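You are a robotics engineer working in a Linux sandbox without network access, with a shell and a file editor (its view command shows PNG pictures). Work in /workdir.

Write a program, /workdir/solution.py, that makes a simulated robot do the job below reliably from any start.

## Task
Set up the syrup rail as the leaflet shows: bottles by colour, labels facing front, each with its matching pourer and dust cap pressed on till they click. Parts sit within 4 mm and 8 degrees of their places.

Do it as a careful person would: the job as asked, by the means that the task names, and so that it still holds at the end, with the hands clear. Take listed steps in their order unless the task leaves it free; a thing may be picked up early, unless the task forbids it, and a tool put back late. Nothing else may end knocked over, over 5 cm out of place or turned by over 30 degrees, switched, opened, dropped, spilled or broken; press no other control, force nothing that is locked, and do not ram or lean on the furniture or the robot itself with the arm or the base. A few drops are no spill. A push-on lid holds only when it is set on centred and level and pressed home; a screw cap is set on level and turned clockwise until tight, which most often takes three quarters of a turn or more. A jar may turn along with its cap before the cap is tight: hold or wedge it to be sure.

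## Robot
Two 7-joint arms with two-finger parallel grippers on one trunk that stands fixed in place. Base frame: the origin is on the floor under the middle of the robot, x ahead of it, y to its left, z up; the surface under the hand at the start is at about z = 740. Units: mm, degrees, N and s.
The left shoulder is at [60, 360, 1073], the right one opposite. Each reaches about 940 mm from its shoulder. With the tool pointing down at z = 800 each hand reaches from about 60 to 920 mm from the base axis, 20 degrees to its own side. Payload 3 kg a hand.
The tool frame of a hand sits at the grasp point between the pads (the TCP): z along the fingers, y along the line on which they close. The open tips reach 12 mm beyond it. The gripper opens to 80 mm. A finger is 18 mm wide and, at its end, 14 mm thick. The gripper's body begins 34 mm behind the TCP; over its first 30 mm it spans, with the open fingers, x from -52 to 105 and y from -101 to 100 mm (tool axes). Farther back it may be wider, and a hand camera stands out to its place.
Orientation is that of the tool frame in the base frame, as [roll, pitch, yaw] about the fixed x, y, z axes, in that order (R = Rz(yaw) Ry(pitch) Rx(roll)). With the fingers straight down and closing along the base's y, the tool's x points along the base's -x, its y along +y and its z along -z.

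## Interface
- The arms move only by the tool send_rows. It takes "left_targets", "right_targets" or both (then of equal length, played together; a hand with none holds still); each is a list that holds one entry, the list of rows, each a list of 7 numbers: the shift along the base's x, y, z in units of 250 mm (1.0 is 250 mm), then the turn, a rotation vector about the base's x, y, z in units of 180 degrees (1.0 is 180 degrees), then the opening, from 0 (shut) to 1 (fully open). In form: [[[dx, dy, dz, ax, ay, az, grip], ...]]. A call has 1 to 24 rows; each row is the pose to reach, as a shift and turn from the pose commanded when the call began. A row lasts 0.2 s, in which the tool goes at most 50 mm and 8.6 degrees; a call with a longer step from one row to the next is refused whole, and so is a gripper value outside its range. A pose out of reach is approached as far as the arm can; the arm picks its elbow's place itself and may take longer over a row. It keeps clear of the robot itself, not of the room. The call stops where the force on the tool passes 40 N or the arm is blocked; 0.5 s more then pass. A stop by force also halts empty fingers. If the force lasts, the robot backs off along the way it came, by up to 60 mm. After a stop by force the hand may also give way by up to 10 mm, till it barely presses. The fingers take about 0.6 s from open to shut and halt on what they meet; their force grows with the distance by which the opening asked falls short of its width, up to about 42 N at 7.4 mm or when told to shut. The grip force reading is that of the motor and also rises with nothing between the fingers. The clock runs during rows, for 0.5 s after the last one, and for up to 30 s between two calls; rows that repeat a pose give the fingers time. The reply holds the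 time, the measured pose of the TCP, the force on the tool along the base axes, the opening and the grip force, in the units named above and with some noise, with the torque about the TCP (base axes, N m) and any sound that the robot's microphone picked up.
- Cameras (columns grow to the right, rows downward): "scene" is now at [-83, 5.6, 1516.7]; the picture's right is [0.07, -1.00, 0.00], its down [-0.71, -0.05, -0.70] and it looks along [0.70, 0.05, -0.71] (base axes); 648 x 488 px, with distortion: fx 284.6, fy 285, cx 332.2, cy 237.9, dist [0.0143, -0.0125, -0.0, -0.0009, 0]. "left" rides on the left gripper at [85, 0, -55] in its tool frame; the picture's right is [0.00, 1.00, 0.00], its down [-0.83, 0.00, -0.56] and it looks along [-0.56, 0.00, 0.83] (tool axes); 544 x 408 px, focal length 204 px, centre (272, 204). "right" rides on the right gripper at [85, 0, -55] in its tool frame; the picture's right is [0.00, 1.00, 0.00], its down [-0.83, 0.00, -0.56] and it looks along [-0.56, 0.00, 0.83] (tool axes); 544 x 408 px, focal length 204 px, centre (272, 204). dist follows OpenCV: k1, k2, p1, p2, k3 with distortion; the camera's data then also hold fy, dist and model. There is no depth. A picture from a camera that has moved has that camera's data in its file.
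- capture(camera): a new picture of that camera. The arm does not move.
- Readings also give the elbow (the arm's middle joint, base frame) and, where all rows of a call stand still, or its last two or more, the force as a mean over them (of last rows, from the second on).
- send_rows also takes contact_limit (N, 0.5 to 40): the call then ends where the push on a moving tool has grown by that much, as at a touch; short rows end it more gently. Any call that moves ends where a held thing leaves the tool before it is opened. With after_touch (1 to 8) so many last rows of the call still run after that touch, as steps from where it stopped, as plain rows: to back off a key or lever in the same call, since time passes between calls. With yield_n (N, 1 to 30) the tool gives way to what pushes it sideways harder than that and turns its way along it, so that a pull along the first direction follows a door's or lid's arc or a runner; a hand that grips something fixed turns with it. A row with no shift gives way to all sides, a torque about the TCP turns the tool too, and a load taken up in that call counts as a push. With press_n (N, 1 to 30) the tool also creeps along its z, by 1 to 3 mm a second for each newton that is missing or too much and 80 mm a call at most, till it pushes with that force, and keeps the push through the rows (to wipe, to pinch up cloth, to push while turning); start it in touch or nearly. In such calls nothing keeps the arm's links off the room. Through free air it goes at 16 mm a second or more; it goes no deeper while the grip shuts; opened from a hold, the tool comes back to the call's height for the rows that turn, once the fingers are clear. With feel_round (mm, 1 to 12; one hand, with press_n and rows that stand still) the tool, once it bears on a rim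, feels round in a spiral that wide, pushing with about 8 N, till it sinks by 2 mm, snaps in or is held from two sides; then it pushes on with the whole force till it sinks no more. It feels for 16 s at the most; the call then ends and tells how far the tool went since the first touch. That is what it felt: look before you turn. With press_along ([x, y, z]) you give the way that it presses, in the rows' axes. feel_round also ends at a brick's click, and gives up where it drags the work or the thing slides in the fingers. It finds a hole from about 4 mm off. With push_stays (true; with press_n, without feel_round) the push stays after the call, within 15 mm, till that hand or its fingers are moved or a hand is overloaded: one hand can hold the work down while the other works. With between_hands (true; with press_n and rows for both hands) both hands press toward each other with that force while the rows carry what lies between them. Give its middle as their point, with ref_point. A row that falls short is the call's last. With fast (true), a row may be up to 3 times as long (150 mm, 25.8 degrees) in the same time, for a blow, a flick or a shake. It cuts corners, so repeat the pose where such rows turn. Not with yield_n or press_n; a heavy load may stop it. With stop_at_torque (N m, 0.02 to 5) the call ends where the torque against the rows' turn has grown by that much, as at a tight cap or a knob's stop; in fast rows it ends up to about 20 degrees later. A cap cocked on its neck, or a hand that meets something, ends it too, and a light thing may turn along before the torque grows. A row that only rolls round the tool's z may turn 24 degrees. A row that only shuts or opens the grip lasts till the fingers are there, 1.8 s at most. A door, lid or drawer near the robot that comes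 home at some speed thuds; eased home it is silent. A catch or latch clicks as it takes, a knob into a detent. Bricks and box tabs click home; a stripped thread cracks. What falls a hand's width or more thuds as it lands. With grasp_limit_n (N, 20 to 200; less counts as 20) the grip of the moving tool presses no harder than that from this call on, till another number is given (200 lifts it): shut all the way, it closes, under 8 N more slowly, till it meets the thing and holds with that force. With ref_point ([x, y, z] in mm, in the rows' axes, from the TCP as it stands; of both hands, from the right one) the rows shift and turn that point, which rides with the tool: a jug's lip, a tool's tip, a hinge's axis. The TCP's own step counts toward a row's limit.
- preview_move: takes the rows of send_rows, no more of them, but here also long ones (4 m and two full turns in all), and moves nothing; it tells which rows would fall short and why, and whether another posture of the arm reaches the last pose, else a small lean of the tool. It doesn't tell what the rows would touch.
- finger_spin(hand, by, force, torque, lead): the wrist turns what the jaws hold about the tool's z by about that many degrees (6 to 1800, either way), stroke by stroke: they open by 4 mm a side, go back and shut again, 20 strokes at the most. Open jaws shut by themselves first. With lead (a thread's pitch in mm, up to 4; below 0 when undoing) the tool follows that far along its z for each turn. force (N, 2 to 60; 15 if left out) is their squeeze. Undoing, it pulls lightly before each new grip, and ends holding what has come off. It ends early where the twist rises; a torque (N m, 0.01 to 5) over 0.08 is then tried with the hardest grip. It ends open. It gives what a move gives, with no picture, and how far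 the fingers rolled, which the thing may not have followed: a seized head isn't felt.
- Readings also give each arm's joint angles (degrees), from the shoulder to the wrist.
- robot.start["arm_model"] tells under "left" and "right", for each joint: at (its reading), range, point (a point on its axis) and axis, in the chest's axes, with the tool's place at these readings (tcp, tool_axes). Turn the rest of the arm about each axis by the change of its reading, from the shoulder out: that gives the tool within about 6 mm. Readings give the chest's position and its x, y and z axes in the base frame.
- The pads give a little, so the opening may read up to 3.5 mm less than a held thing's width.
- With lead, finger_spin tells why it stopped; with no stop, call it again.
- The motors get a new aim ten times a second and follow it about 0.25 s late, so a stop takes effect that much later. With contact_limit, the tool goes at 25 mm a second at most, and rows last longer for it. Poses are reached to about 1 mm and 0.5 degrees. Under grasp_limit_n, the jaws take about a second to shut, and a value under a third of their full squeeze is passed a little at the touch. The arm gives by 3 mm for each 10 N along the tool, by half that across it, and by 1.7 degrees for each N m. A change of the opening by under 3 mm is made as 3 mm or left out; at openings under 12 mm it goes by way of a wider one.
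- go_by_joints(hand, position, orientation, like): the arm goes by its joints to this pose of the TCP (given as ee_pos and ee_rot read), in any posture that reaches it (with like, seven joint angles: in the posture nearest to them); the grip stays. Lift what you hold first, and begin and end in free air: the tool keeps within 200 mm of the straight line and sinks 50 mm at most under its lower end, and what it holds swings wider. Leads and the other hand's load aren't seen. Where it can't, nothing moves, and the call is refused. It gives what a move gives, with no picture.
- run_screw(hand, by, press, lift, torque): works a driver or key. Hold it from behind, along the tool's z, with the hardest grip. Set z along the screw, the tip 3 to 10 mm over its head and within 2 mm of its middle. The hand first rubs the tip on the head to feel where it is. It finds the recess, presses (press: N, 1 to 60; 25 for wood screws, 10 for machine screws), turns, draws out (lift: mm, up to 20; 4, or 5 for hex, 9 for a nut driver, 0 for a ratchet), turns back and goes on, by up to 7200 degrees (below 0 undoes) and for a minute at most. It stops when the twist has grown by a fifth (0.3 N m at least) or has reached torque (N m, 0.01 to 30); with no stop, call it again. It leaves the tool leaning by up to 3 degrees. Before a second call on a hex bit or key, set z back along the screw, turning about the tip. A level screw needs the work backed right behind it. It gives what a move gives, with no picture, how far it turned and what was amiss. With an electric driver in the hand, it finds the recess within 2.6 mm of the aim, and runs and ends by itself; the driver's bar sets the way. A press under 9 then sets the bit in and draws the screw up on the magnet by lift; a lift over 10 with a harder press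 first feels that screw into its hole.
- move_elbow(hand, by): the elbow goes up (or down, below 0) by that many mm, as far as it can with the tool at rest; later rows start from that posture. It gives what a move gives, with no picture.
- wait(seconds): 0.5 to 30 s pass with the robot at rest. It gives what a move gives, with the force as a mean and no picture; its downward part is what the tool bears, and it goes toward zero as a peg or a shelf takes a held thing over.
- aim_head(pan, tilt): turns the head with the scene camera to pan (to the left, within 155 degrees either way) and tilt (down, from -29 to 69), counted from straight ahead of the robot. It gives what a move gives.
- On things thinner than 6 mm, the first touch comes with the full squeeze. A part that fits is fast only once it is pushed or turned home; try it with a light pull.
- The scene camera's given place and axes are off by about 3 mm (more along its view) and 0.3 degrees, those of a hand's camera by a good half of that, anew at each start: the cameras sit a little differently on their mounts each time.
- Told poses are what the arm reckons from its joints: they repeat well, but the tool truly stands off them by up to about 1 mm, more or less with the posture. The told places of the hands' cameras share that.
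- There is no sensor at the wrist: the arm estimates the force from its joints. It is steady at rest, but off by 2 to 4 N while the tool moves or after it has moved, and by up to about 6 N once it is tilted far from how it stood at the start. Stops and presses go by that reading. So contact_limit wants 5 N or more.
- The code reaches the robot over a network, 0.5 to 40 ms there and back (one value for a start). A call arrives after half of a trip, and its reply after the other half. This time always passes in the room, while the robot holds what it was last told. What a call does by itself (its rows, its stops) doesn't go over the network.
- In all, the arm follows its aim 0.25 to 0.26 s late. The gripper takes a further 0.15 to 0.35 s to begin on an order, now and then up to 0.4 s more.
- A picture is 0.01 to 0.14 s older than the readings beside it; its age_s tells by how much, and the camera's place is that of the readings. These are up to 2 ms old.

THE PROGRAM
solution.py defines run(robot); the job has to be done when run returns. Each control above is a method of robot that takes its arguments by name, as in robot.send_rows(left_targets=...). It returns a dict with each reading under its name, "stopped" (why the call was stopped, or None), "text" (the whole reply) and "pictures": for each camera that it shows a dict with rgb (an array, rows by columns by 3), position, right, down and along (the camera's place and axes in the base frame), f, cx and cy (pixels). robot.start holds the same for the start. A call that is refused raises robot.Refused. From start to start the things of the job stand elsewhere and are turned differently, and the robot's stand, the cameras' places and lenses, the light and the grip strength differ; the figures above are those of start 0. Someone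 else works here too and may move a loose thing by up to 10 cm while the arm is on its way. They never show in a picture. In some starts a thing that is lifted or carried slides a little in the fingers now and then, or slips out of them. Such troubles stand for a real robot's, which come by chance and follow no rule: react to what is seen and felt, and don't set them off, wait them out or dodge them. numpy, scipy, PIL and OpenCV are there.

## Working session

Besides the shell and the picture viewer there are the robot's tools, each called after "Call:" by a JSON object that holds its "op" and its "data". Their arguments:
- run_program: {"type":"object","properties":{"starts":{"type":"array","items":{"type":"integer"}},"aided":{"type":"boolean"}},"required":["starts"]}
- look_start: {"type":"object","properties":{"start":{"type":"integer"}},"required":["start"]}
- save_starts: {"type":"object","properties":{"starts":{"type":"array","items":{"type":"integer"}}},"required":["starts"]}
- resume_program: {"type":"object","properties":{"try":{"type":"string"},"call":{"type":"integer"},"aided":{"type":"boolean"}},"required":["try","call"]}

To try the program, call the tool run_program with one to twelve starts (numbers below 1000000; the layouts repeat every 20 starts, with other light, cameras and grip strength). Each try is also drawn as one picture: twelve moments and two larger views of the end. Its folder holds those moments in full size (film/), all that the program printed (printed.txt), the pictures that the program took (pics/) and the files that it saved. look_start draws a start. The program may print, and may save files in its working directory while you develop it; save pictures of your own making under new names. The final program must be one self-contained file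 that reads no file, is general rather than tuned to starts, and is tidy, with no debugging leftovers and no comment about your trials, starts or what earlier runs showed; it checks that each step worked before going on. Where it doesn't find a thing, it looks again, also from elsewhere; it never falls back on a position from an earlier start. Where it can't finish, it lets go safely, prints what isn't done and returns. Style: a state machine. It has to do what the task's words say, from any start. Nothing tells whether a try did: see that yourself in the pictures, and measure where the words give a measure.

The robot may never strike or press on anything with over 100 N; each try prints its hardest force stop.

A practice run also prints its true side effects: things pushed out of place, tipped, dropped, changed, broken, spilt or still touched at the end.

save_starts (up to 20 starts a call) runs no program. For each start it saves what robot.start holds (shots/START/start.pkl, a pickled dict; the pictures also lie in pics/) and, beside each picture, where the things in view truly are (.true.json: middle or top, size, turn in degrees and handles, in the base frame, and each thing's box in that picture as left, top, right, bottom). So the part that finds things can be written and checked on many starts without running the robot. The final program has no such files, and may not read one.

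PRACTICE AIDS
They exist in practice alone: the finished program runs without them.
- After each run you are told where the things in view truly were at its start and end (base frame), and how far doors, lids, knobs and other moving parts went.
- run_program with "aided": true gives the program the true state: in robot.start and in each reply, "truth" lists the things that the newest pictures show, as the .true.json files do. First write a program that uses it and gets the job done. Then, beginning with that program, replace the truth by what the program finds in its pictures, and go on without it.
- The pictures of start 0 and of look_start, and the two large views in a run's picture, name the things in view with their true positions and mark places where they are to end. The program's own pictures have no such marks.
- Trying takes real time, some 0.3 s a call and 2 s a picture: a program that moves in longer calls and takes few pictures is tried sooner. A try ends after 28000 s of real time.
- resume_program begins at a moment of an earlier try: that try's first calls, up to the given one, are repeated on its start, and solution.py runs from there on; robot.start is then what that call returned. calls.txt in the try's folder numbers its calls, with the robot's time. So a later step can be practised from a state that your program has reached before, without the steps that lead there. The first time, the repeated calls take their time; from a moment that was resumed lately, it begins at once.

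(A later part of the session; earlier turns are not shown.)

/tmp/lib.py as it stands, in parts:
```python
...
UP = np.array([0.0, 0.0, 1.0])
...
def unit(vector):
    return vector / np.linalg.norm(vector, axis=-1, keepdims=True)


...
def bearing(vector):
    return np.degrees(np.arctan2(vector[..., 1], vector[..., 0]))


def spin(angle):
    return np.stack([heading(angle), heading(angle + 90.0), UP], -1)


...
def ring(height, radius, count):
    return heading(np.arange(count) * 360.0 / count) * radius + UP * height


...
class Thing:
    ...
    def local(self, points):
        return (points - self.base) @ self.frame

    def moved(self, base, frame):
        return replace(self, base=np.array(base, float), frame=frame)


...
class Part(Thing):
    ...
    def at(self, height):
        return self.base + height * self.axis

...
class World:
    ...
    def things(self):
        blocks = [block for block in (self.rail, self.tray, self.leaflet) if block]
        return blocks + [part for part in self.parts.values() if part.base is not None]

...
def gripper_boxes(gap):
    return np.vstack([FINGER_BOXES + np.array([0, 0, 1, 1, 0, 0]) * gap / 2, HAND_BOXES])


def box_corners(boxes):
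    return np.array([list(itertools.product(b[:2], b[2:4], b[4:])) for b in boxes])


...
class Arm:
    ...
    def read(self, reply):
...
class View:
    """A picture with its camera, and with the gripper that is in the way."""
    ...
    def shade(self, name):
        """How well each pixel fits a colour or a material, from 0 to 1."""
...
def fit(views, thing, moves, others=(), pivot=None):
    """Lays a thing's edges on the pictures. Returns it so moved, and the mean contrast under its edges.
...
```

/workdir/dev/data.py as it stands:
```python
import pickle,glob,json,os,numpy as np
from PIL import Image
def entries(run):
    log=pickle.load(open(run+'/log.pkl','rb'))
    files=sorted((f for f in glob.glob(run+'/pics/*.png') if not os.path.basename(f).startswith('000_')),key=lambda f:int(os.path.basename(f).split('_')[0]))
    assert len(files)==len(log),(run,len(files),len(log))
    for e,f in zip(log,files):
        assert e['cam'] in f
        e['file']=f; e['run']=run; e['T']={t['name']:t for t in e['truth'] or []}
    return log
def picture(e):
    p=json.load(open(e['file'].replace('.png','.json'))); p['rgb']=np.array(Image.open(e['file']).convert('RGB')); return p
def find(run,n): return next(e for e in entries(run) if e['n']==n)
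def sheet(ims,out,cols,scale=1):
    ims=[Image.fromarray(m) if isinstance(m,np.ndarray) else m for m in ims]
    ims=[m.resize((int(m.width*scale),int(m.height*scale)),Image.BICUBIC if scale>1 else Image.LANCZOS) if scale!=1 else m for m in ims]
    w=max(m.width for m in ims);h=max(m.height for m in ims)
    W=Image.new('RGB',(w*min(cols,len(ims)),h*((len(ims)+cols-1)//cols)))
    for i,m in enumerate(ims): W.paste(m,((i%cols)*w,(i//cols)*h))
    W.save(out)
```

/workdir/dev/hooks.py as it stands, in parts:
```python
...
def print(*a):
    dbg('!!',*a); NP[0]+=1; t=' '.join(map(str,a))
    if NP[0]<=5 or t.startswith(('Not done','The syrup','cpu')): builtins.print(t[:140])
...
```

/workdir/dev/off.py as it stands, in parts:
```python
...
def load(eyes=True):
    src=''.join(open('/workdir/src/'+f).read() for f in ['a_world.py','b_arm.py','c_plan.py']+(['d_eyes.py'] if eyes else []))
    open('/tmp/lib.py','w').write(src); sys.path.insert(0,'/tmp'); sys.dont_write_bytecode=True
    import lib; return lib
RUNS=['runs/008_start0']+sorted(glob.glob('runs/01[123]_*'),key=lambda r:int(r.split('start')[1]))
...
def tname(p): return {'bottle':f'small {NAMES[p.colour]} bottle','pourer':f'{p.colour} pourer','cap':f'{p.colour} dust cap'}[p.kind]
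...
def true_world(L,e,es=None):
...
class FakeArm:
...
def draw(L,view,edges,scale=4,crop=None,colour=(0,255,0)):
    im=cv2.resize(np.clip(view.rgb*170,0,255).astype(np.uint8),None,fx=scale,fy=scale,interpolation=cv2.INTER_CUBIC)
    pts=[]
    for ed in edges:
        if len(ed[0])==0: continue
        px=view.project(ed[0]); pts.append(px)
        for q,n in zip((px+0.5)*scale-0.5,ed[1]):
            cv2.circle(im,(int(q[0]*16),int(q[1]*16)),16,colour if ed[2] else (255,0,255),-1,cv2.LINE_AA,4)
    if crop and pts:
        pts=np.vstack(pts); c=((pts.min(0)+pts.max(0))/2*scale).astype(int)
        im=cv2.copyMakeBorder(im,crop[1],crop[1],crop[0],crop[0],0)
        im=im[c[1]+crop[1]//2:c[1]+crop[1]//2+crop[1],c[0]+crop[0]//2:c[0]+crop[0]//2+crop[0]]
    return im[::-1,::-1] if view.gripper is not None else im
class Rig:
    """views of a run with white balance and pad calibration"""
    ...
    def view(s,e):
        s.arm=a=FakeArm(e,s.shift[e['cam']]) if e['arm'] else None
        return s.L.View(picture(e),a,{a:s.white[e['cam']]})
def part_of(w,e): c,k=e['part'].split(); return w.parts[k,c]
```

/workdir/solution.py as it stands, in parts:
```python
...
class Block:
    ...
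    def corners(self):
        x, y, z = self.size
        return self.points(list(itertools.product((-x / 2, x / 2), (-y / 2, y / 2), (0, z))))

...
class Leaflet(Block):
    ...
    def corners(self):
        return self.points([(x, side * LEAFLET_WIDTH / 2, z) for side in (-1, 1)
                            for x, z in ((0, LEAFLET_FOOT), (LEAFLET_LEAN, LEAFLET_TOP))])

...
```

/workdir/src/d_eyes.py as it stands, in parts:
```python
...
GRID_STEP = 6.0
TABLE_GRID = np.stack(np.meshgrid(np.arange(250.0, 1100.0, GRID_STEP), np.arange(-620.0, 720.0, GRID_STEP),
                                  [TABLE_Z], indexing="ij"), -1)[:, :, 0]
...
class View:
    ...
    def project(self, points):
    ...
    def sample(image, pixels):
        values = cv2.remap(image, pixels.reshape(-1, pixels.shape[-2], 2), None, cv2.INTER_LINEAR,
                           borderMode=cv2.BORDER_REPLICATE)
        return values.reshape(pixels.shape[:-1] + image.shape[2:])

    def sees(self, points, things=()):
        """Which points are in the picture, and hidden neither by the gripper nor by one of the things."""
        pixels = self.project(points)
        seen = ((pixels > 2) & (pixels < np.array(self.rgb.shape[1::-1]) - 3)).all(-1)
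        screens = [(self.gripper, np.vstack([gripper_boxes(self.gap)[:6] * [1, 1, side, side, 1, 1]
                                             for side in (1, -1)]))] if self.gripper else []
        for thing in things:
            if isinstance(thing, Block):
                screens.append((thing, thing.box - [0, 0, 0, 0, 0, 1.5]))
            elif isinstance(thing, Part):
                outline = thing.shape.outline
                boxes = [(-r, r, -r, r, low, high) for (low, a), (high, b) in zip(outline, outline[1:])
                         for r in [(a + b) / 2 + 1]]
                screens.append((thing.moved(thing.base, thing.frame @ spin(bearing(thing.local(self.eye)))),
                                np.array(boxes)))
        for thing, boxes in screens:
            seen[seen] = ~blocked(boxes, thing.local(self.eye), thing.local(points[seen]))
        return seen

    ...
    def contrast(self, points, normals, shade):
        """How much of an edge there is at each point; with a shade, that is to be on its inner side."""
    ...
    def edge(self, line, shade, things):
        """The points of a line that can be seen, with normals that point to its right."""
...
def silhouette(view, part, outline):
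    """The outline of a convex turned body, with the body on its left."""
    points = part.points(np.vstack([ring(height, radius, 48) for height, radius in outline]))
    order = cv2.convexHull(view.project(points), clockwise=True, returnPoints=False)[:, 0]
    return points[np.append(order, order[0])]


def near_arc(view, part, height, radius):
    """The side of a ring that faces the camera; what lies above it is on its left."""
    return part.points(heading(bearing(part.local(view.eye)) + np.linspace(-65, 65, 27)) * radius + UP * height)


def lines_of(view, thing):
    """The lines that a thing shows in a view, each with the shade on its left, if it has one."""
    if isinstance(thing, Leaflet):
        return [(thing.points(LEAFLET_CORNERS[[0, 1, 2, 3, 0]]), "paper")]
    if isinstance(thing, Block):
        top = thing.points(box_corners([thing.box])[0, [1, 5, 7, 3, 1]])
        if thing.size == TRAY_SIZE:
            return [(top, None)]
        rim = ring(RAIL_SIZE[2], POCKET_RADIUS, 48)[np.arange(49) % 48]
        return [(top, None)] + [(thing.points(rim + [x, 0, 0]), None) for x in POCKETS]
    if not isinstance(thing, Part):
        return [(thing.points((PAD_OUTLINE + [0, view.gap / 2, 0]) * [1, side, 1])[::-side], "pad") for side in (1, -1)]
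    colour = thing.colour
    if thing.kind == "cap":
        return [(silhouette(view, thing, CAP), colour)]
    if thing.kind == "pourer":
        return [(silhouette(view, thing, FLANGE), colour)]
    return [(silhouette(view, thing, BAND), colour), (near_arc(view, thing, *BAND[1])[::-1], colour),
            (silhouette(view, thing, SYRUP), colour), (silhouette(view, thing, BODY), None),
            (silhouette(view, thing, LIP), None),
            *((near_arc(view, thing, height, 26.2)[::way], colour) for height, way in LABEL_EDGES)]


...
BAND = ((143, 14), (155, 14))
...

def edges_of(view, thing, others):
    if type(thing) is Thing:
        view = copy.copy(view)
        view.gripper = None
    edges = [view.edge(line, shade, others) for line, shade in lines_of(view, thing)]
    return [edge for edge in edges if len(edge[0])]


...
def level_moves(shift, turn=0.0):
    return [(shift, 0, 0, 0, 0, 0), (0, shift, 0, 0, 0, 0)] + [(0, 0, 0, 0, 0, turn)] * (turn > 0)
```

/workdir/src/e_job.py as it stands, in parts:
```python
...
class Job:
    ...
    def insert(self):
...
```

View /workdir/v/a.png

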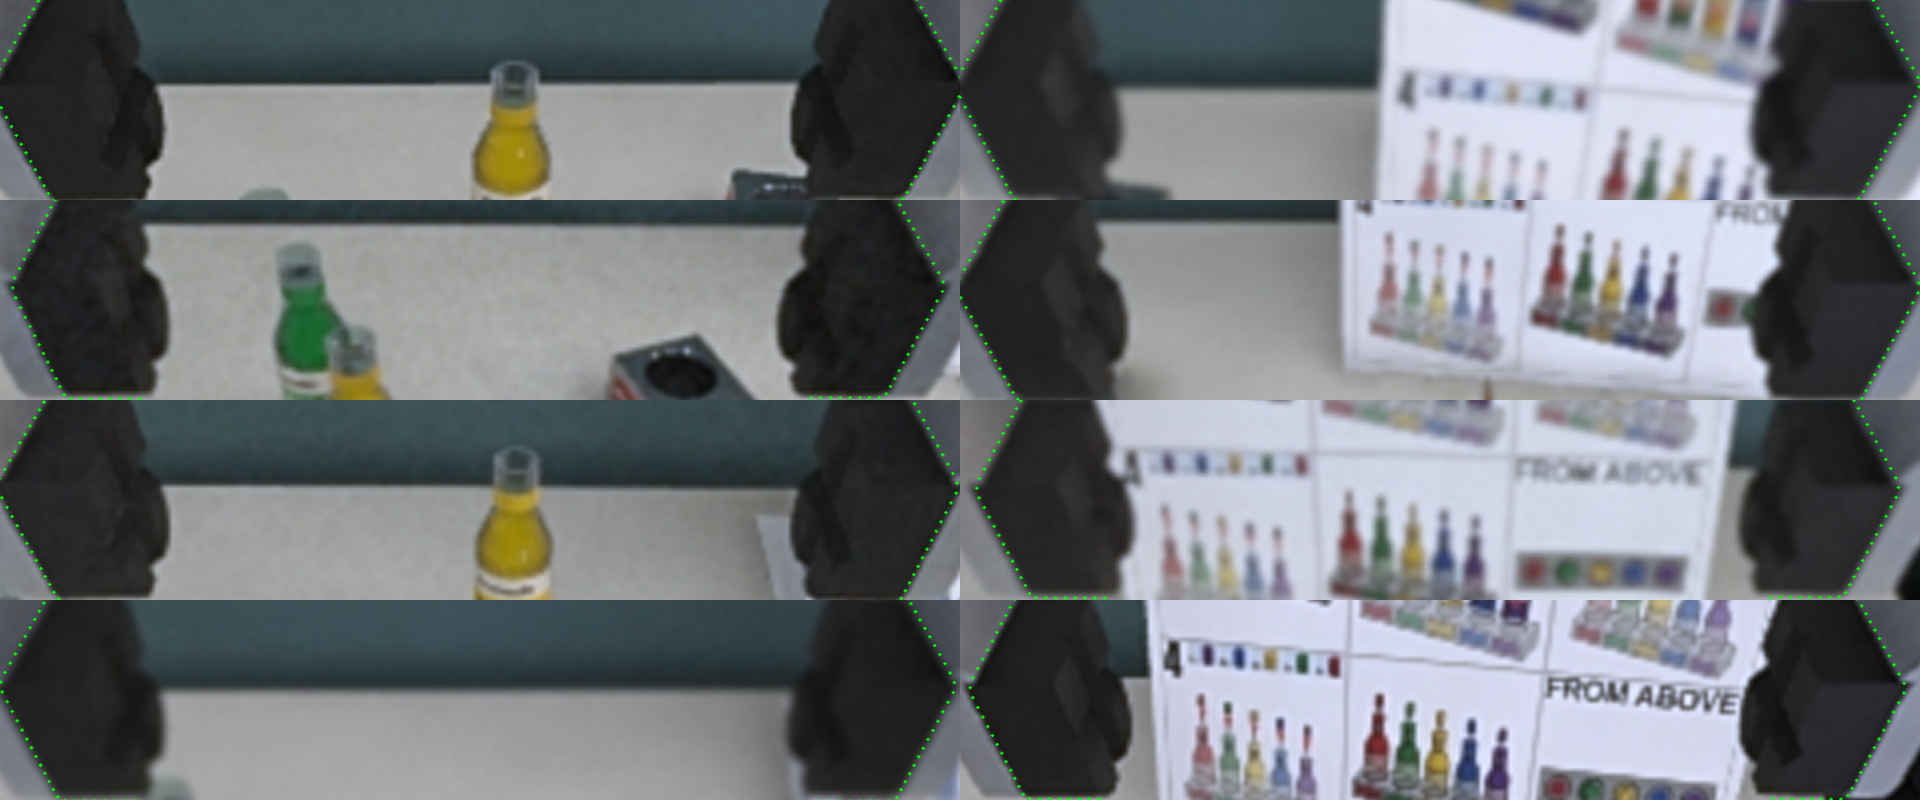

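```bash
cd /workdir; sed -i 's/return im\[::-1,::-1\] if view.gripper is not None else im/return (im[::-1,::-1] if view.gripper is not None else im).copy()/' dev/off.py; time python3 dev/ev_parts.py && python3 -c "
import sys; sys.path.insert(0,'dev')
from data import *
sheet([Image.open('v/pourer.png'),Image.open('v/cap.png')],'v/a.png',1)"
```

```text
('bottle', 'approach') 127 median [-0.42  0.2 ] sd [0.85 0.82] err95/max [2.   2.86] support [0.14 0.16 0.22] t 0.07
('bottle', 'carry') 110 median [-0.14 -0.02] sd [0.71 0.76] err95/max [2.13 2.84] support [0.14 0.14 0.2 ] t 0.07
('bottle', 'read_label') 123 median [-0.69 -0.03] sd [0.93 0.88] err95/max [2.21 2.65] support [0.18 0.2  0.27] t 0.07
('bottle', 'verify') 244 median [-0.73  0.1 ] sd [0.84 0.88] err95/max [2.23 2.63] support [0.13 0.15 0.25] t 0.07
('cap', 'approach') 96 median [-0.19 -0.16] sd [0.72 0.68] err95/max [1.92 2.59] support [0.31 0.35 0.45] t 0.01
('cap', 'verify') 95 median [-0.5   0.06] sd [0.62 0.63] err95/max [1.52 2.34] support [0.29 0.33 0.51] t 0.01
('pourer', 'approach') 113 median [-0.43  0.  ] sd [0.66 0.67] err95/max [1.78 2.55] support [0.32 0.32 0.39] t 0.01
('pourer', 'carry') 95 median [-0.5  -0.06] sd [0.62 0.65] err95/max [1.68 2.37] support [0.4  0.41 0.51] t 0.01
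('pourer', 'verify') 113 median [-0.51 -0.09] sd [0.6  0.68] err95/max [1.63 2.2 ] support [0.34 0.39 0.51] t 0.01
bottle [(np.float64(3.1), '011_start6', 45), (np.float64(3.0), '011_start3', 104), (np.float64(2.9), '011_start6', 141), (np.float64(2.9), '012_start3', 51), (np.float64(2.9), '011_start3', 127), (np.float64(2.8), '011_start3', 80)]
pourer [(np.float64(2.7), '013_start28', 254), (np.float64(2.3), '008_start0', 186), (np.float64(2.3), '011_start1', 152), (np.float64(2.2), '011_start1', 168), (np.float64(2.2), '011_start3', 346), (np.float64(2.1), '013_start21', 159), (np.float64(2.0), '013_start21', 331), (np.float64(2.0), '013_start30', 249)]
cap [(np.float64(2.4), '013_start28', 374), (np.float64(2.3), '011_start3', 353), (np.float64(2.2), '013_start15', 327), (np.float64(2.0), '013_start17', 282), (np.float64(2.0), '013_start30', 362), (np.float64(1.9), '013_start30', 321), (np.float64(1.9), '013_start23', 353), (np.float64(1.9), '013_start17', 298)]
real	1m27.521s
user	1m25.602s
sys	0m2.348s
```

View /workdir/v/bottle.png

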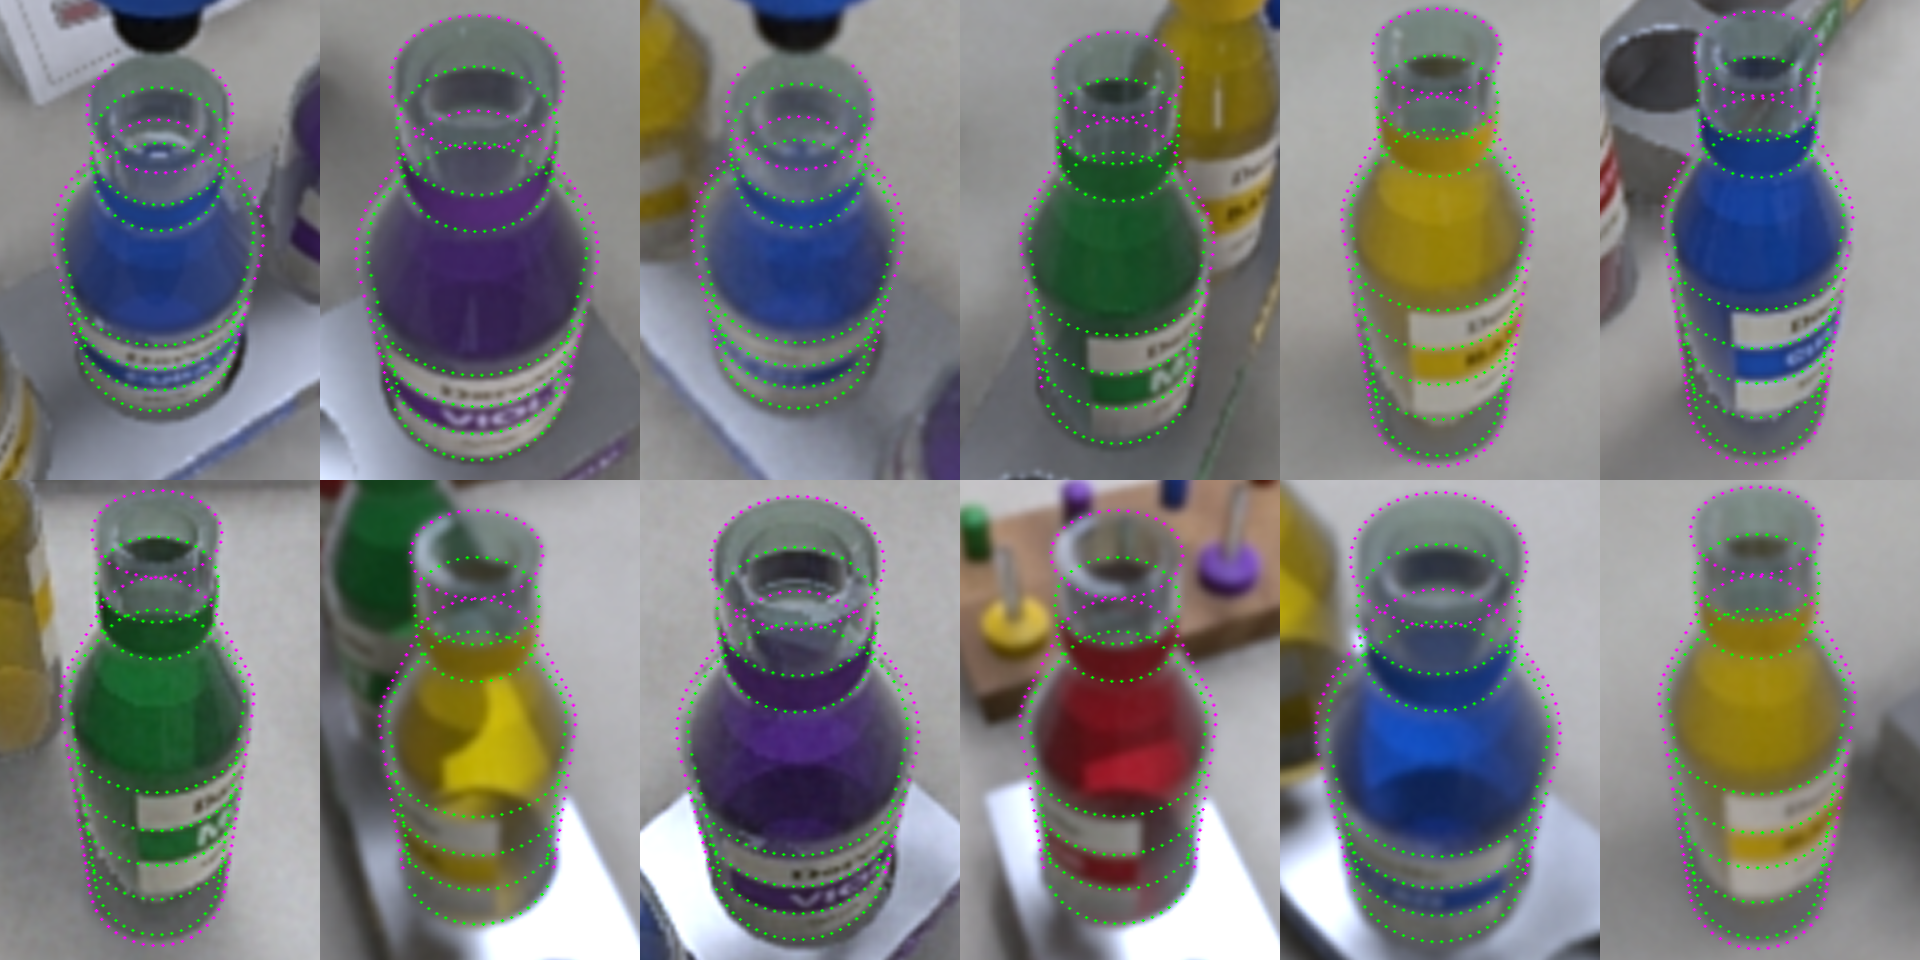

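View /workdir/v/a.png

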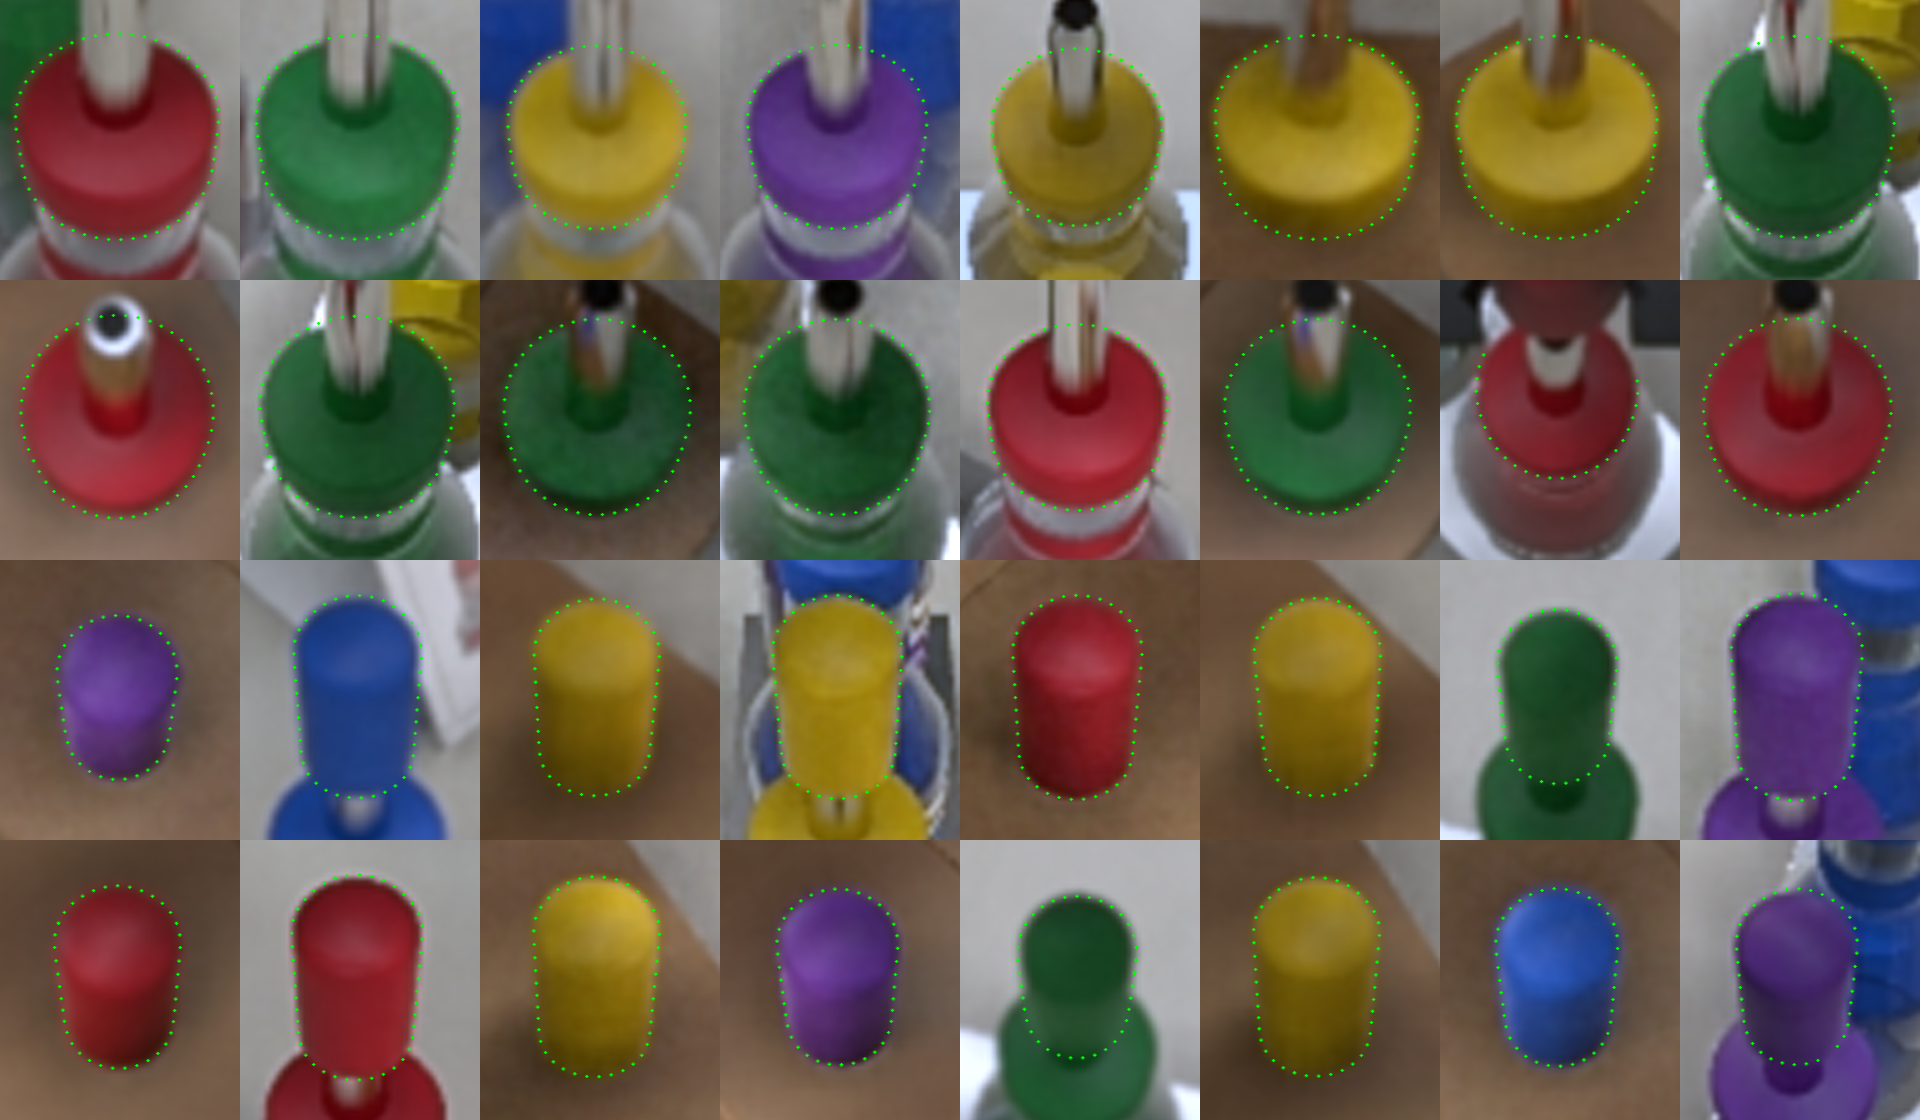

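```bash
cd /workdir; cat > /tmp/a.py <<'E'
import sys,time; sys.path.insert(0,'dev')
from off import *
from scipy.optimize import minimize
L=load()
vs=[]
for r in RUNS:
    if r.endswith('012_start3'): continue
    for e in entries(r)[:2]:
        v=L.View(picture(e),FakeArm(e),{}); v.shade('pad'); vs.append(v)
def ev(x,show=False):
    t,zt,zb,xb,ex=x
    L.PAD_OUTLINE=np.array([(9,ex,zt),(9,t,zt),(9,t,zb),(xb,t,zb),(xb,ex,zb)])
    o=[]
    for v in vs:
        th,s=L.fit([v],v.gripper,np.hstack([np.eye(3)*6,np.zeros((3,3))])); o.append([*-v.gripper.local(th.base),s])
    o=np.array(o); print(np.array(x),'mean',o.mean(0).round(3)*[1,1,1,100],'sd',o.std(0),'min',o[:,3].min().round(2))
for x in [(9.5,10,-5,-9,0),(9,10,-5,-9,0),(9,9.5,-5,-9,0),(9,10.5,-5,-9,0),(9,10,-5.5,-9,0),(9,10,-4.5,-9,0),(9,10,-5,-8,0),(9,10,-5,-10,0),(9,10,-5,-9,1.5)]: ev(x)
E
python3 /tmp/a.py
```

```text
[ 9.5 10.  -5.  -9.   0. ] mean [ 0.76  0.26 -0.79 62.1 ] sd [1.6  1.24 1.75 0.03] min 0.57
[ 9 10 -5 -9  0] mean [ 0.05  0.25 -0.3  61.9 ] sd [1.59 1.23 1.75 0.03] min 0.55
[ 9.   9.5 -5.  -9.   0. ] mean [-0.14  0.25 -0.36 63.9 ] sd [1.6  1.23 1.75 0.03] min 0.59
[ 9.  10.5 -5.  -9.   0. ] mean [ 0.29  0.25 -0.22 57.  ] sd [1.59 1.23 1.75 0.03] min 0.48
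[ 9.  10.  -5.5 -9.   0. ] mean [ 0.28  0.25 -0.72 57.  ] sd [1.58 1.23 1.75 0.03] min 0.48
[ 9.  10.  -4.5 -9.   0. ] mean [-0.14  0.25  0.14 63.9 ] sd [1.6  1.23 1.75 0.03] min 0.59
[ 9 10 -5 -8  0] mean [ 0.12  0.26 -0.15 59.8 ] sd [1.59 1.23 1.75 0.03] min 0.55
[  9  10  -5 -10   0] mean [ 0.04  0.26 -0.43 59.6 ] sd [1.57 1.23 1.76 0.03] min 0.48
[ 9.  10.  -5.  -9.   1.5] mean [ 0.04  0.25 -0.32 62.3 ] sd [1.6  1.23 1.75 0.03] min 0.57
```

```bash
cd /workdir; sed -i 's/^PAD_OUTLINE = .*/PAD_OUTLINE = np.array([(9, 1, 10), (9, 9, 10), (9, 9, -4.5), (-9, 9, -4.5), (-9, 1, -4.5)], float)/' src/d_eyes.py
cat > /tmp/a.py <<'E'
import sys,time; sys.path.insert(0,'dev')
from off import *
L=load(); rng=np.random.default_rng(0)
D={'bottle':[],'pourer':[],'cap':[]}; res={k:[] for k in D}
for r in RUNS:
    rig=Rig(L,r)
    es=[e for e in rig.es if e['state'] in('approach','verify','read_label')]
    for i in rng.choice(len(es),min(14,len(es)),replace=False):
        e=es[i]; w=true_world(L,e,rig.es); p=part_of(w,e)
        if tname(p) not in e['T']: continue
        v=rig.view(e); others=[t for t in w.things() if t is not p]
        q,s=L.fit([v],p,L.level_moves(5),others)
        res[p.kind].append(L.spin(L.bearing(p.base-v.eye)).T@(q.base-p.base))
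        # keep only a crop
        c=v.project(q.at(80 if p.kind=='bottle' else 10)[None])[0].astype(int); x0,y0=max(0,c[0]-70),max(0,c[1]-100)
        v.rgb=v.rgb[y0:y0+200,x0:x0+140].copy(); v.centre=v.centre-[x0,y0]; v.shades={}
        D[p.kind].append((v,q,[w.rail]))
for k in res: print(k,len(res[k]),np.median(res[k],0))
def score(kind,line,shaded):
    o=[]
    for v,q,others in D[kind]:
        pts,n,sh=v.edge(line(v,q),q.colour if shaded else None,others if kind=='bottle' and q.base[2]>742 else [])
        if len(pts)>2: o.append(v.contrast(pts,n,sh).mean())
    return np.mean(o)
def scan(name,kind,f,vals,shaded=False):
    s=np.array([score(kind,lambda v,q:f(v,q,x),shaded) for x in vals]); print(name,'best',vals[s.argmax()],'of',vals[0],vals[-1],s)
A=np.arange
scan('band top','bottle',lambda v,q,x:L.near_arc(v,q,x,14)[::-1],A(153,157.1,.5),True)
scan('band bottom','bottle',lambda v,q,x:L.near_arc(v,q,x,14),A(140,146.1,.5))
scan('band bottom sh','bottle',lambda v,q,x:L.near_arc(v,q,x,14),A(140,146.1,.5),True)
for h,wy in L.LABEL_EDGES: scan('label %d'%h,'bottle',lambda v,q,x:L.near_arc(v,q,x,26.2)[::wy],A(h-3,h+3.1,.5),True)
scan('lip h','bottle',lambda v,q,x:L.silhouette(v,q,((x,14),)),A(166,170.1,.5))
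scan('lip r','bottle',lambda v,q,x:L.silhouette(v,q,((168,x),)),A(12.5,15.1,.25))
scan('neck r','bottle',lambda v,q,x:L.silhouette(v,q,((143,x),(168,x))),A(12.5,15.1,.25))
scan('body r','bottle',lambda v,q,x:L.silhouette(v,q,((0,x),(114,x),(142,14))),A(24.5,27.1,.25))
scan('body h','bottle',lambda v,q,x:L.silhouette(v,q,((0,26),(x,26),(142,14))),A(110,122,1))
scan('body neck h','bottle',lambda v,q,x:L.silhouette(v,q,((0,26),(114,26),(x,14))),A(134,148,1))
scan('body foot','bottle',lambda v,q,x:L.silhouette(v,q,((x,26),(114,26),(142,14))),A(-2,6,1))
scan('syrup r','bottle',lambda v,q,x:L.silhouette(v,q,((4,x),(115,x),(130,15))),A(21,26.1,.5),True)
scan('syrup r2','bottle',lambda v,q,x:L.silhouette(v,q,((4,23.5),(115,23.5),(130,x))),A(12,20.1,1),True)
scan('cap r','cap',lambda v,q,x:L.silhouette(v,q,((0,x),(22,x),(24.5,6.5),(26,3))),A(7.2,8.7,.2),True)
scan('cap foot','cap',lambda v,q,x:L.silhouette(v,q,((x,8),(22,8),(24.5,6.5),(26,3))),A(-1.5,1.6,.5),True)
scan('cap top','cap',lambda v,q,x:L.silhouette(v,q,((0,8),(22+x,8),(24.5+x,6.5),(26+x,3))),A(-1.5,1.6,.5),True)
scan('cap sh','cap',lambda v,q,x:L.silhouette(v,q,((0,8),(x,8),(26,3))),A(21,25,.5),True)
scan('fl r','pourer',lambda v,q,x:L.silhouette(v,q,((0,x),(11,x),(14,8))),A(13.6,15.5,.2),True)
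scan('fl h','pourer',lambda v,q,x:L.silhouette(v,q,((0,14.5),(x,14.5),(14,8))),A(8,13,.5),True)
scan('fl foot','pourer',lambda v,q,x:L.silhouette(v,q,((x,14.5),(11,14.5),(14,8))),A(-1.5,1.6,.5),True)
scan('fl dome','pourer',lambda v,q,x:L.silhouette(v,q,((0,14.5),(11,14.5),(x,8))),A(11,17,1),True)
E
time python3 /tmp/a.py
```

```text
bottle 196 [-0.35  0.08  0.  ]
pourer 83 [-0.17 -0.08  0.  ]
cap 68 [-0.15 -0.1   0.  ]
band top best 154.5 of 153.0 157.0 [0.29 0.34 0.38 0.39 0.38 0.35 0.31 0.27 0.23]
band bottom best 144.0 of 140.0 146.0 [0.22 0.19 0.17 0.19 0.26 0.33 0.38 0.41 0.42 0.41 0.39 0.35 0.31]
band bottom sh best 144.5 of 140.0 146.0 [0.07 0.07 0.07 0.08 0.11 0.14 0.17 0.19 0.2  0.2  0.2  0.2  0.18]
label 105 best 104.5 of 102.0 108.0 [0.15 0.16 0.17 0.18 0.19 0.19 0.19 0.18 0.18 0.17 0.17 0.17 0.17]
label 85 best 84.5 of 82.0 88.0 [0.2  0.22 0.24 0.25 0.25 0.26 0.26 0.25 0.24 0.23 0.21 0.19 0.16]
label 64 best 65.5 of 61.0 67.0 [0.18 0.2  0.22 0.24 0.26 0.28 0.29 0.3  0.31 0.31 0.31 0.3  0.3 ]
label 40 best 43.0 of 37.0 43.0 [0. 0. 0. 0. 0. 0. 0. 0. 0. 0. 0. 0. 0.]
lip h best 167.5 of 166.0 170.0 [0.32 0.35 0.38 0.39 0.39 0.37 0.33 0.28 0.24]
lip r best 13.5 of 12.5 15.0 [0.3  0.34 0.38 0.4  0.41 0.41 0.39 0.36 0.32 0.28 0.25]
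neck r best 13.5 of 12.5 15.0 [0.36 0.4  0.44 0.46 0.47 0.46 0.44 0.4  0.35 0.29 0.25]
body r best 25.5 of 24.5 27.0 [0.36 0.36 0.37 0.37 0.37 0.37 0.36 0.34 0.32 0.3  0.28]
body h best 110 of 110 121 [0.38 0.38 0.37 0.37 0.36 0.34 0.33 0.32 0.32 0.31 0.31 0.31]
body neck h best 142 of 134 147 [0.35 0.35 0.35 0.36 0.35 0.35 0.35 0.35 0.36 0.36 0.35 0.34 0.34 0.34]
body foot best 4 of -2 5 [0.35 0.35 0.36 0.36 0.36 0.36 0.36 0.36]
syrup r best 21.0 of 21.0 26.0 [0.16 0.16 0.16 0.15 0.14 0.12 0.1  0.08 0.06 0.05 0.04]
syrup r2 best 14.0 of 12.0 20.0 [0.13 0.13 0.13 0.12 0.11 0.11 0.1  0.09 0.08]
cap r best 7.800000000000001 of 7.2 8.600000000000001 [0.45 0.47 0.48 0.48 0.47 0.45 0.41 0.35]
cap foot best 0.5 of -1.5 1.5 [0.44 0.45 0.47 0.47 0.47 0.47 0.47]
cap top best -0.5 of -1.5 1.5 [0.46 0.47 0.48 0.47 0.46 0.43 0.39]
cap sh best 22.0 of 21.0 24.5 [0.46 0.47 0.47 0.47 0.45 0.42 0.38 0.35]
fl r best 14.199999999999998 of 13.6 15.399999999999993 [0.42 0.44 0.46 0.46 0.45 0.44 0.41 0.36 0.31 0.25]
fl h best 10.0 of 8.0 12.5 [0.42 0.44 0.45 0.46 0.46 0.45 0.45 0.43 0.41 0.39]
fl foot best 0.5 of -1.5 1.5 [0.41 0.43 0.44 0.45 0.45 0.45 0.44]
fl dome best 11 of 11 16 [0.45 0.45 0.45 0.45 0.45 0.45]
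real	0m41.535s
user	0m41.137s
sys	0m0.460s
```

```bash
cd /workdir; python3 - <<'E'
s=open('src/d_eyes.py').read()
a=s.index('    return [(silhouette(view, thing, BAND)'); b=s.index('def edges_of')
s=s[:a]+'''    return [(silhouette(view, thing, NECK), None), (silhouette(view, thing, BODY), None),
            (silhouette(view, thing, SYRUP), colour),
            *((near_arc(view, thing, height, radius)[::way], colour) for height, radius, way in COLOUR_RINGS)]


CAP = ((0.3, 7.8), (22, 7.8), (24.2, 6.3), (25.7, 3))
FLANGE = ((0.3, 14.2), (10.3, 14.2))
NECK = ((144, 13.5), (167.7, 13.5))
SYRUP = ((20, 21.5), (112, 21.5), (130, 14))
BODY = ((2, 25.6), (110, 25.6), (142, 13.5))
COLOUR_RINGS = ((154.5, 13.8, -1), (144.3, 13.8, 1), (104.5, 26.2, 1), (84.5, 26.2, -1), (65, 26.2, 1))


'''+s[b:]
open('src/d_eyes.py','w').write(s)
s=open('/tmp/a.py').read()
s=s[:s.index("scan('band top'")]+'''
scan('body h','bottle',lambda v,q,x:L.silhouette(v,q,((2,25.6),(x,25.6),(142,13.5))),A(98,116,2))
scan('body r','bottle',lambda v,q,x:L.silhouette(v,q,((2,x),(108,x),(142,13.5))),A(24.5,27.1,.25))
scan('body mid','bottle',lambda v,q,x:L.silhouette(v,q,((2,25.8),(106,25.8),(125,x),(142,13.5))),A(18,25,.5))
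scan('body top','bottle',lambda v,q,x:L.silhouette(v,q,((2,25.8),(108,25.8),(x,13.5))),A(132,150,2))
scan('foot','bottle',lambda v,q,x:L.near_arc(v,q,x,25.6),A(-3,9,1))
scan('lip near','bottle',lambda v,q,x:L.near_arc(v,q,x,13.5),A(164,170,.5))
scan('lab bottom','bottle',lambda v,q,x:L.near_arc(v,q,x,26.2),A(36,46,1))
scan('syrup r','bottle',lambda v,q,x:L.silhouette(v,q,((20,x),(112,x),(130,14))),A(18,25.1,.5),True)
scan('syrup foot','bottle',lambda v,q,x:L.silhouette(v,q,((x,21.5),(112,21.5),(130,14))),A(0,110,10),True)
'''
open('/tmp/a.py','w').write(s)
E
time python3 /tmp/a.py
```

```text
bottle 196 [-0.4   0.16  0.  ]
pourer 83 [-0.27 -0.08  0.  ]
cap 68 [-0.21 -0.1   0.  ]
body h best 100 of 98 114 [0.4  0.4  0.4  0.4  0.39 0.39 0.39 0.38 0.37]
body r best 25.75 of 24.5 27.0 [0.38 0.38 0.38 0.38 0.38 0.39 0.39 0.38 0.37 0.36 0.34]
body mid best 18.0 of 18.0 24.5 [0.39 0.39 0.39 0.39 0.39 0.38 0.38 0.37 0.36 0.35 0.34 0.34 0.33 0.32]
body top best 132 of 132 148 [0.4  0.38 0.38 0.38 0.38 0.39 0.39 0.38 0.37]
foot best 3 of -3 8 [0.39 0.42 0.44 0.47 0.48 0.49 0.5  0.49 0.48 0.46 0.44 0.41]
lip near best 168.0 of 164.0 169.5 [0.21 0.22 0.22 0.24 0.26 0.27 0.29 0.3  0.3  0.3  0.28 0.26]
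lab bottom best 44 of 36 45 [0.24 0.31 0.33 0.34 0.35 0.37 0.38 0.39 0.39 0.39]
syrup r best 22.0 of 18.0 25.0 [0.14 0.14 0.15 0.15 0.16 0.16 0.17 0.17 0.18 0.18 0.17 0.15 0.13 0.11 0.09]
syrup foot best 100 of 0 100 [0.17 0.17 0.17 0.18 0.18 0.2  0.19 0.18 0.19 0.23 0.25]
real	0m32.634s
user	0m31.995s
sys	0m0.519s
```

```bash
cd /workdir; python3 - <<'E'
s=open('src/d_eyes.py').read()
s=s.replace('''            (silhouette(view, thing, SYRUP), colour),
''','').replace('SYRUP = ((20, 21.5), (112, 21.5), (130, 14))\n','').replace('BODY = ((2, 25.6), (110, 25.6), (142, 13.5))','BODY = ((3, 25.7), (108, 25.7), (140, 13.5))')
s=s.replace('gripper_boxes(self.gap)[:6]','gripper_boxes(self.gap + 3.0)[:6]')
s+='''
def evidence(views, shade, points, others=()):
    """How well each point fits a shade, as a mean over the views that show it."""
    seen = np.array([view.sees(points, others) for view in views])
    values = np.array([view.sample(view.shade(shade), view.project(points)) for view in views])
    return (values * seen).sum(0) / seen.sum(0).clip(1)


def scan(views, shade, inside, outside, turns):
    """The place on the table and the frame at which a pattern of points fits a shade best."""
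    points = np.vstack([inside, outside])
    weights = np.concatenate([np.full(len(inside), 1 / len(inside)), np.full(len(outside), -0.7 / len(outside))])
    layers = {z: evidence(views, shade, TABLE_GRID + z * UP) for z in np.unique(points[:, 2])}
    found = []
    for turn in turns:
        steps = np.rint(points @ spin(turn).T / GRID_STEP).astype(int)
        score = sum(weight * np.roll(layers[z], -step[:2], (0, 1))
                    for weight, step, z in zip(weights, steps, points[:, 2]))
        found.append((score.max(), TABLE_GRID.reshape(-1, 3)[score.argmax()], spin(turn)))
    return max(found, key=lambda entry: entry[0])


def face_pattern(corners):
    """Points just inside and just outside a rectangle."""
    sides = corners[[1, 3]] - corners[0]
    halves = np.linalg.norm(sides, axis=1) / 2
    inside, outside = (np.array(list(itertools.product(*(np.linspace(-1, 1, 7)[:, None] * (halves + margin)).T)))
                       for margin in (-8.0, 14.0))
    outside = outside[(abs(outside) > halves).any(1)]
    return [(corners.mean(0) + points @ unit(sides)).round() for points in (inside, outside)]
'''
open('src/d_eyes.py','w').write(s)
E
cat > dev/ev_survey.py <<'E'
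import sys,time; sys.path.insert(0,'dev')
from off import *
L=load(); ims=[]
for r in RUNS:
    rig=Rig(L,r); vs=[rig.view(e) for e in rig.es[:3]]; w=true_world(L,rig.es[3],rig.es); w.rail=true_world(L,rig.es[3]).rail
    out=[]; t=time.time(); found=[]
    for th,sh,c in((w.rail,'steel',None),(w.tray,'wood',None),(w.leaflet,'paper',L.LEAFLET_CORNERS)):
        if c is None: c=L.box_corners([th.box])[0,[1,5,7,3]]
        s,b,f=L.scan(vs,sh,*L.face_pattern(c),np.arange(0,360 if sh=='paper' else 180,4.))
        q,sp=L.fit(vs,th.moved(b,f),L.level_moves(14,4)); found.append(q)
        d=(q.facing-th.facing+90)%180-90
        out.append('%s %.2f %4.1f> %4.1f %4.1f %.2f |'%(sh[0],s,np.linalg.norm(b-th.base),np.linalg.norm(q.base-th.base),d,sp))
    o=[]
    for c in L.COLOURS:
        p=w.parts['bottle',c]
        s,b,f=L.scan(vs,c,np.vstack([L.ring(h,rr,6) for h,rr in((75,15),(112,15),(125,12),(148,8))]),L.ring(148,40,8),[0.])
        q,sp=L.fit(vs,p.moved(b,f),L.level_moves(14))
        o.append((s,np.linalg.norm(b-p.base),np.linalg.norm(q.base-p.base),sp))
    o=np.array(o); print('%-8s'%r[9:],*out,'b %.2f %4.1f> %4.1f %.2f'%(o[:,0].min(),o[:,1].max(),o[:,2].max(),o[:,3].min()),'%.1fs'%(time.time()-t))
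    if len(ims)<12:
        for v in vs[1:]: ims.append(draw(L,v,sum([L.edges_of(v,q,()) for q in found],[]),2,(640,520)))
sheet(ims,'v/a.png',4,0.75)
E
time python3 dev/ev_survey.py
```

```text
start0   s 0.93  1.0>  1.0  0.1 0.48 | w 0.67 11.3>  0.6  0.7 0.46 | p 0.80 121.0> 126.3 -8.9 0.60 | b 0.67 17.9>  1.0 0.39 6.6s
start1   s 0.83  7.2>  1.3 -0.3 0.50 | w 0.55  5.8>  0.4  0.2 0.51 | p 0.81 18.2> 14.8 -7.0 0.52 | b 0.59 15.8>  1.5 0.39 6.6s
start2   s 0.78  4.5>  0.5 -0.0 0.50 | w 0.63  3.7>  3.9 -0.7 0.48 | p 0.80 119.5> 122.8 -2.1 0.55 | b 0.83 20.2>  2.7 0.35 6.7s
start3   s 0.87  8.1>  1.6  0.1 0.46 | w 0.58  3.6>  2.6 -0.0 0.50 | p 0.83 51.1> 47.1 -8.9 0.56 | b 0.73 26.7>  4.1 0.35 6.8s
start3   s 0.87  8.1>  2.2  0.6 0.46 | w 0.58  3.6>  2.5  0.1 0.50 | p 0.83 51.1> 47.0 -8.8 0.56 | b 0.73 26.7>  4.2 0.35 6.7s
start4   s 0.79  2.2>  1.6  0.6 0.46 | w 0.67  7.7>  1.6  0.1 0.48 | p 0.83 79.5> 82.0 -8.1 0.51 | b 0.64 27.2>  3.0 0.36 6.7s
start5   s 0.69  3.2>  1.5 -0.2 0.48 | w 0.59 14.6>  2.5  0.2 0.51 | p 0.82 93.9> 98.4 -8.6 0.59 | b 0.66 24.2>  2.4 0.42 6.6s
start6   s 0.79  2.2>  0.4 -0.1 0.50 | w 0.64  4.2>  2.3  0.0 0.51 | p 0.84 92.4> 86.9  0.8 0.60 | b 0.78 21.1>  1.7 0.41 6.5s
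start7   s 0.84  6.1>  2.8 -0.1 0.55 | w 0.55 12.6>  3.0  0.4 0.51 | p 0.85 80.2> 75.8 -6.9 0.61 | b 0.63 19.2>  3.3 0.44 6.9s
start8   s 0.83  9.8>  4.3 -0.3 0.47 | w 0.55  8.8>  7.6  0.0 0.47 | p 0.81 50.6> 56.6 -3.6 0.53 | b 0.61 20.4>  3.6 0.36 6.7s
start9   s 0.76  2.2>  0.5  0.4 0.50 | w 0.69  2.5>  1.1  0.3 0.50 | p 0.80 133.6> 135.2 -5.6 0.55 | b 0.78 23.0>  0.9 0.44 7.0s
start10  s 0.80  2.2>  3.9  0.6 0.51 | w 0.62  4.9>  2.1  0.3 0.50 | p 0.82 132.4> 128.7  3.6 0.61 | b 0.76 22.7>  3.8 0.42 6.6s
start11  s 0.81  5.8>  1.7 -0.5 0.52 | w 0.68  4.9>  0.8 -0.3 0.51 | p 0.73 80.9> 79.7  9.8 0.58 | b 0.75 18.4>  2.1 0.38 6.6s
start12  s 0.79  4.5>  3.4 -0.1 0.48 | w 0.60  4.0>  3.6  0.0 0.48 | p 0.79 106.2> 108.3 -1.4 0.54 | b 0.67 25.1>  2.1 0.35 6.4s
start13  s 0.77  2.0>  1.5  0.2 0.52 | w 0.60  9.6>  2.5  0.2 0.46 | p 0.85 147.5> 145.2 -6.9 0.65 | b 0.68 18.0>  1.5 0.42 6.7s
start14  s 0.72  4.2>  1.5  0.2 0.48 | w 0.60 14.9>  0.3  0.1 0.50 | p 0.81 114.7> 110.9 -2.6 0.58 | b 0.68 18.4>  1.5 0.37 6.7s
start15  s 0.90  3.2>  2.3  0.4 0.51 | w 0.62  0.8>  1.9  0.0 0.52 | p 0.86 16.5> 12.8 -1.6 0.63 | b 0.74 23.0>  3.2 0.40 6.5s
start16  s 0.85  3.2>  1.8  0.6 0.48 | w 0.65  6.2>  1.5 -0.4 0.49 | p 0.80 80.5> 77.0  6.5 0.59 | b 0.79 19.2>  0.9 0.36 6.5s
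start17  s 0.86  3.2>  0.8 -0.1 0.46 | w 0.62  2.5>  0.9  0.0 0.48 | p 0.82 101.3> 97.7  1.2 0.58 | b 0.76 20.6>  3.7 0.38 6.5s
start18  s 0.85  3.6>  0.8  0.1 0.52 | w 0.61 10.6>  2.1 -0.4 0.52 | p 0.84 49.0> 51.3 -0.8 0.64 | b 0.65 20.5>  2.4 0.36 6.6s
start19  s 0.85  2.8>  2.5 -0.0 0.52 | w 0.59 11.7>  0.9 -0.1 0.51 | p 0.82 60.1> 60.0 -8.9 0.54 | b 0.67 24.7>  3.3 0.38 6.7s
start21  s 0.71  2.0>  0.8 -0.1 0.49 | w 0.55  5.8>  1.4  0.3 0.48 | p 0.77 24.1> 30.0 -6.1 0.42 | b 0.55 14.0>  2.4 0.38 6.5s
start23  s 0.85  2.2>  2.3  0.4 0.49 | w 0.60  8.6>  3.9  0.1 0.44 | p 0.83 58.9> 49.9 -9.1 0.60 | b 0.75 23.3>  3.9 0.38 6.5s
start28  s 0.71  9.8>  2.6 -1.2 0.45 | w 0.57  3.2>  4.5 -0.4 0.49 | p 0.82 50.6> 53.9 -3.8 0.52 | b 0.57 32.2> 14.9 0.31 6.6s
start30  s 0.81  2.2>  3.2 -0.3 0.49 | w 0.64  6.3>  0.8 -0.1 0.47 | p 0.80 134.6> 131.2  3.5 0.50 | b 0.72 16.4>  2.2 0.44 6.4s
real	2m51.118s
user	2m51.225s
sys	0m0.224s
```

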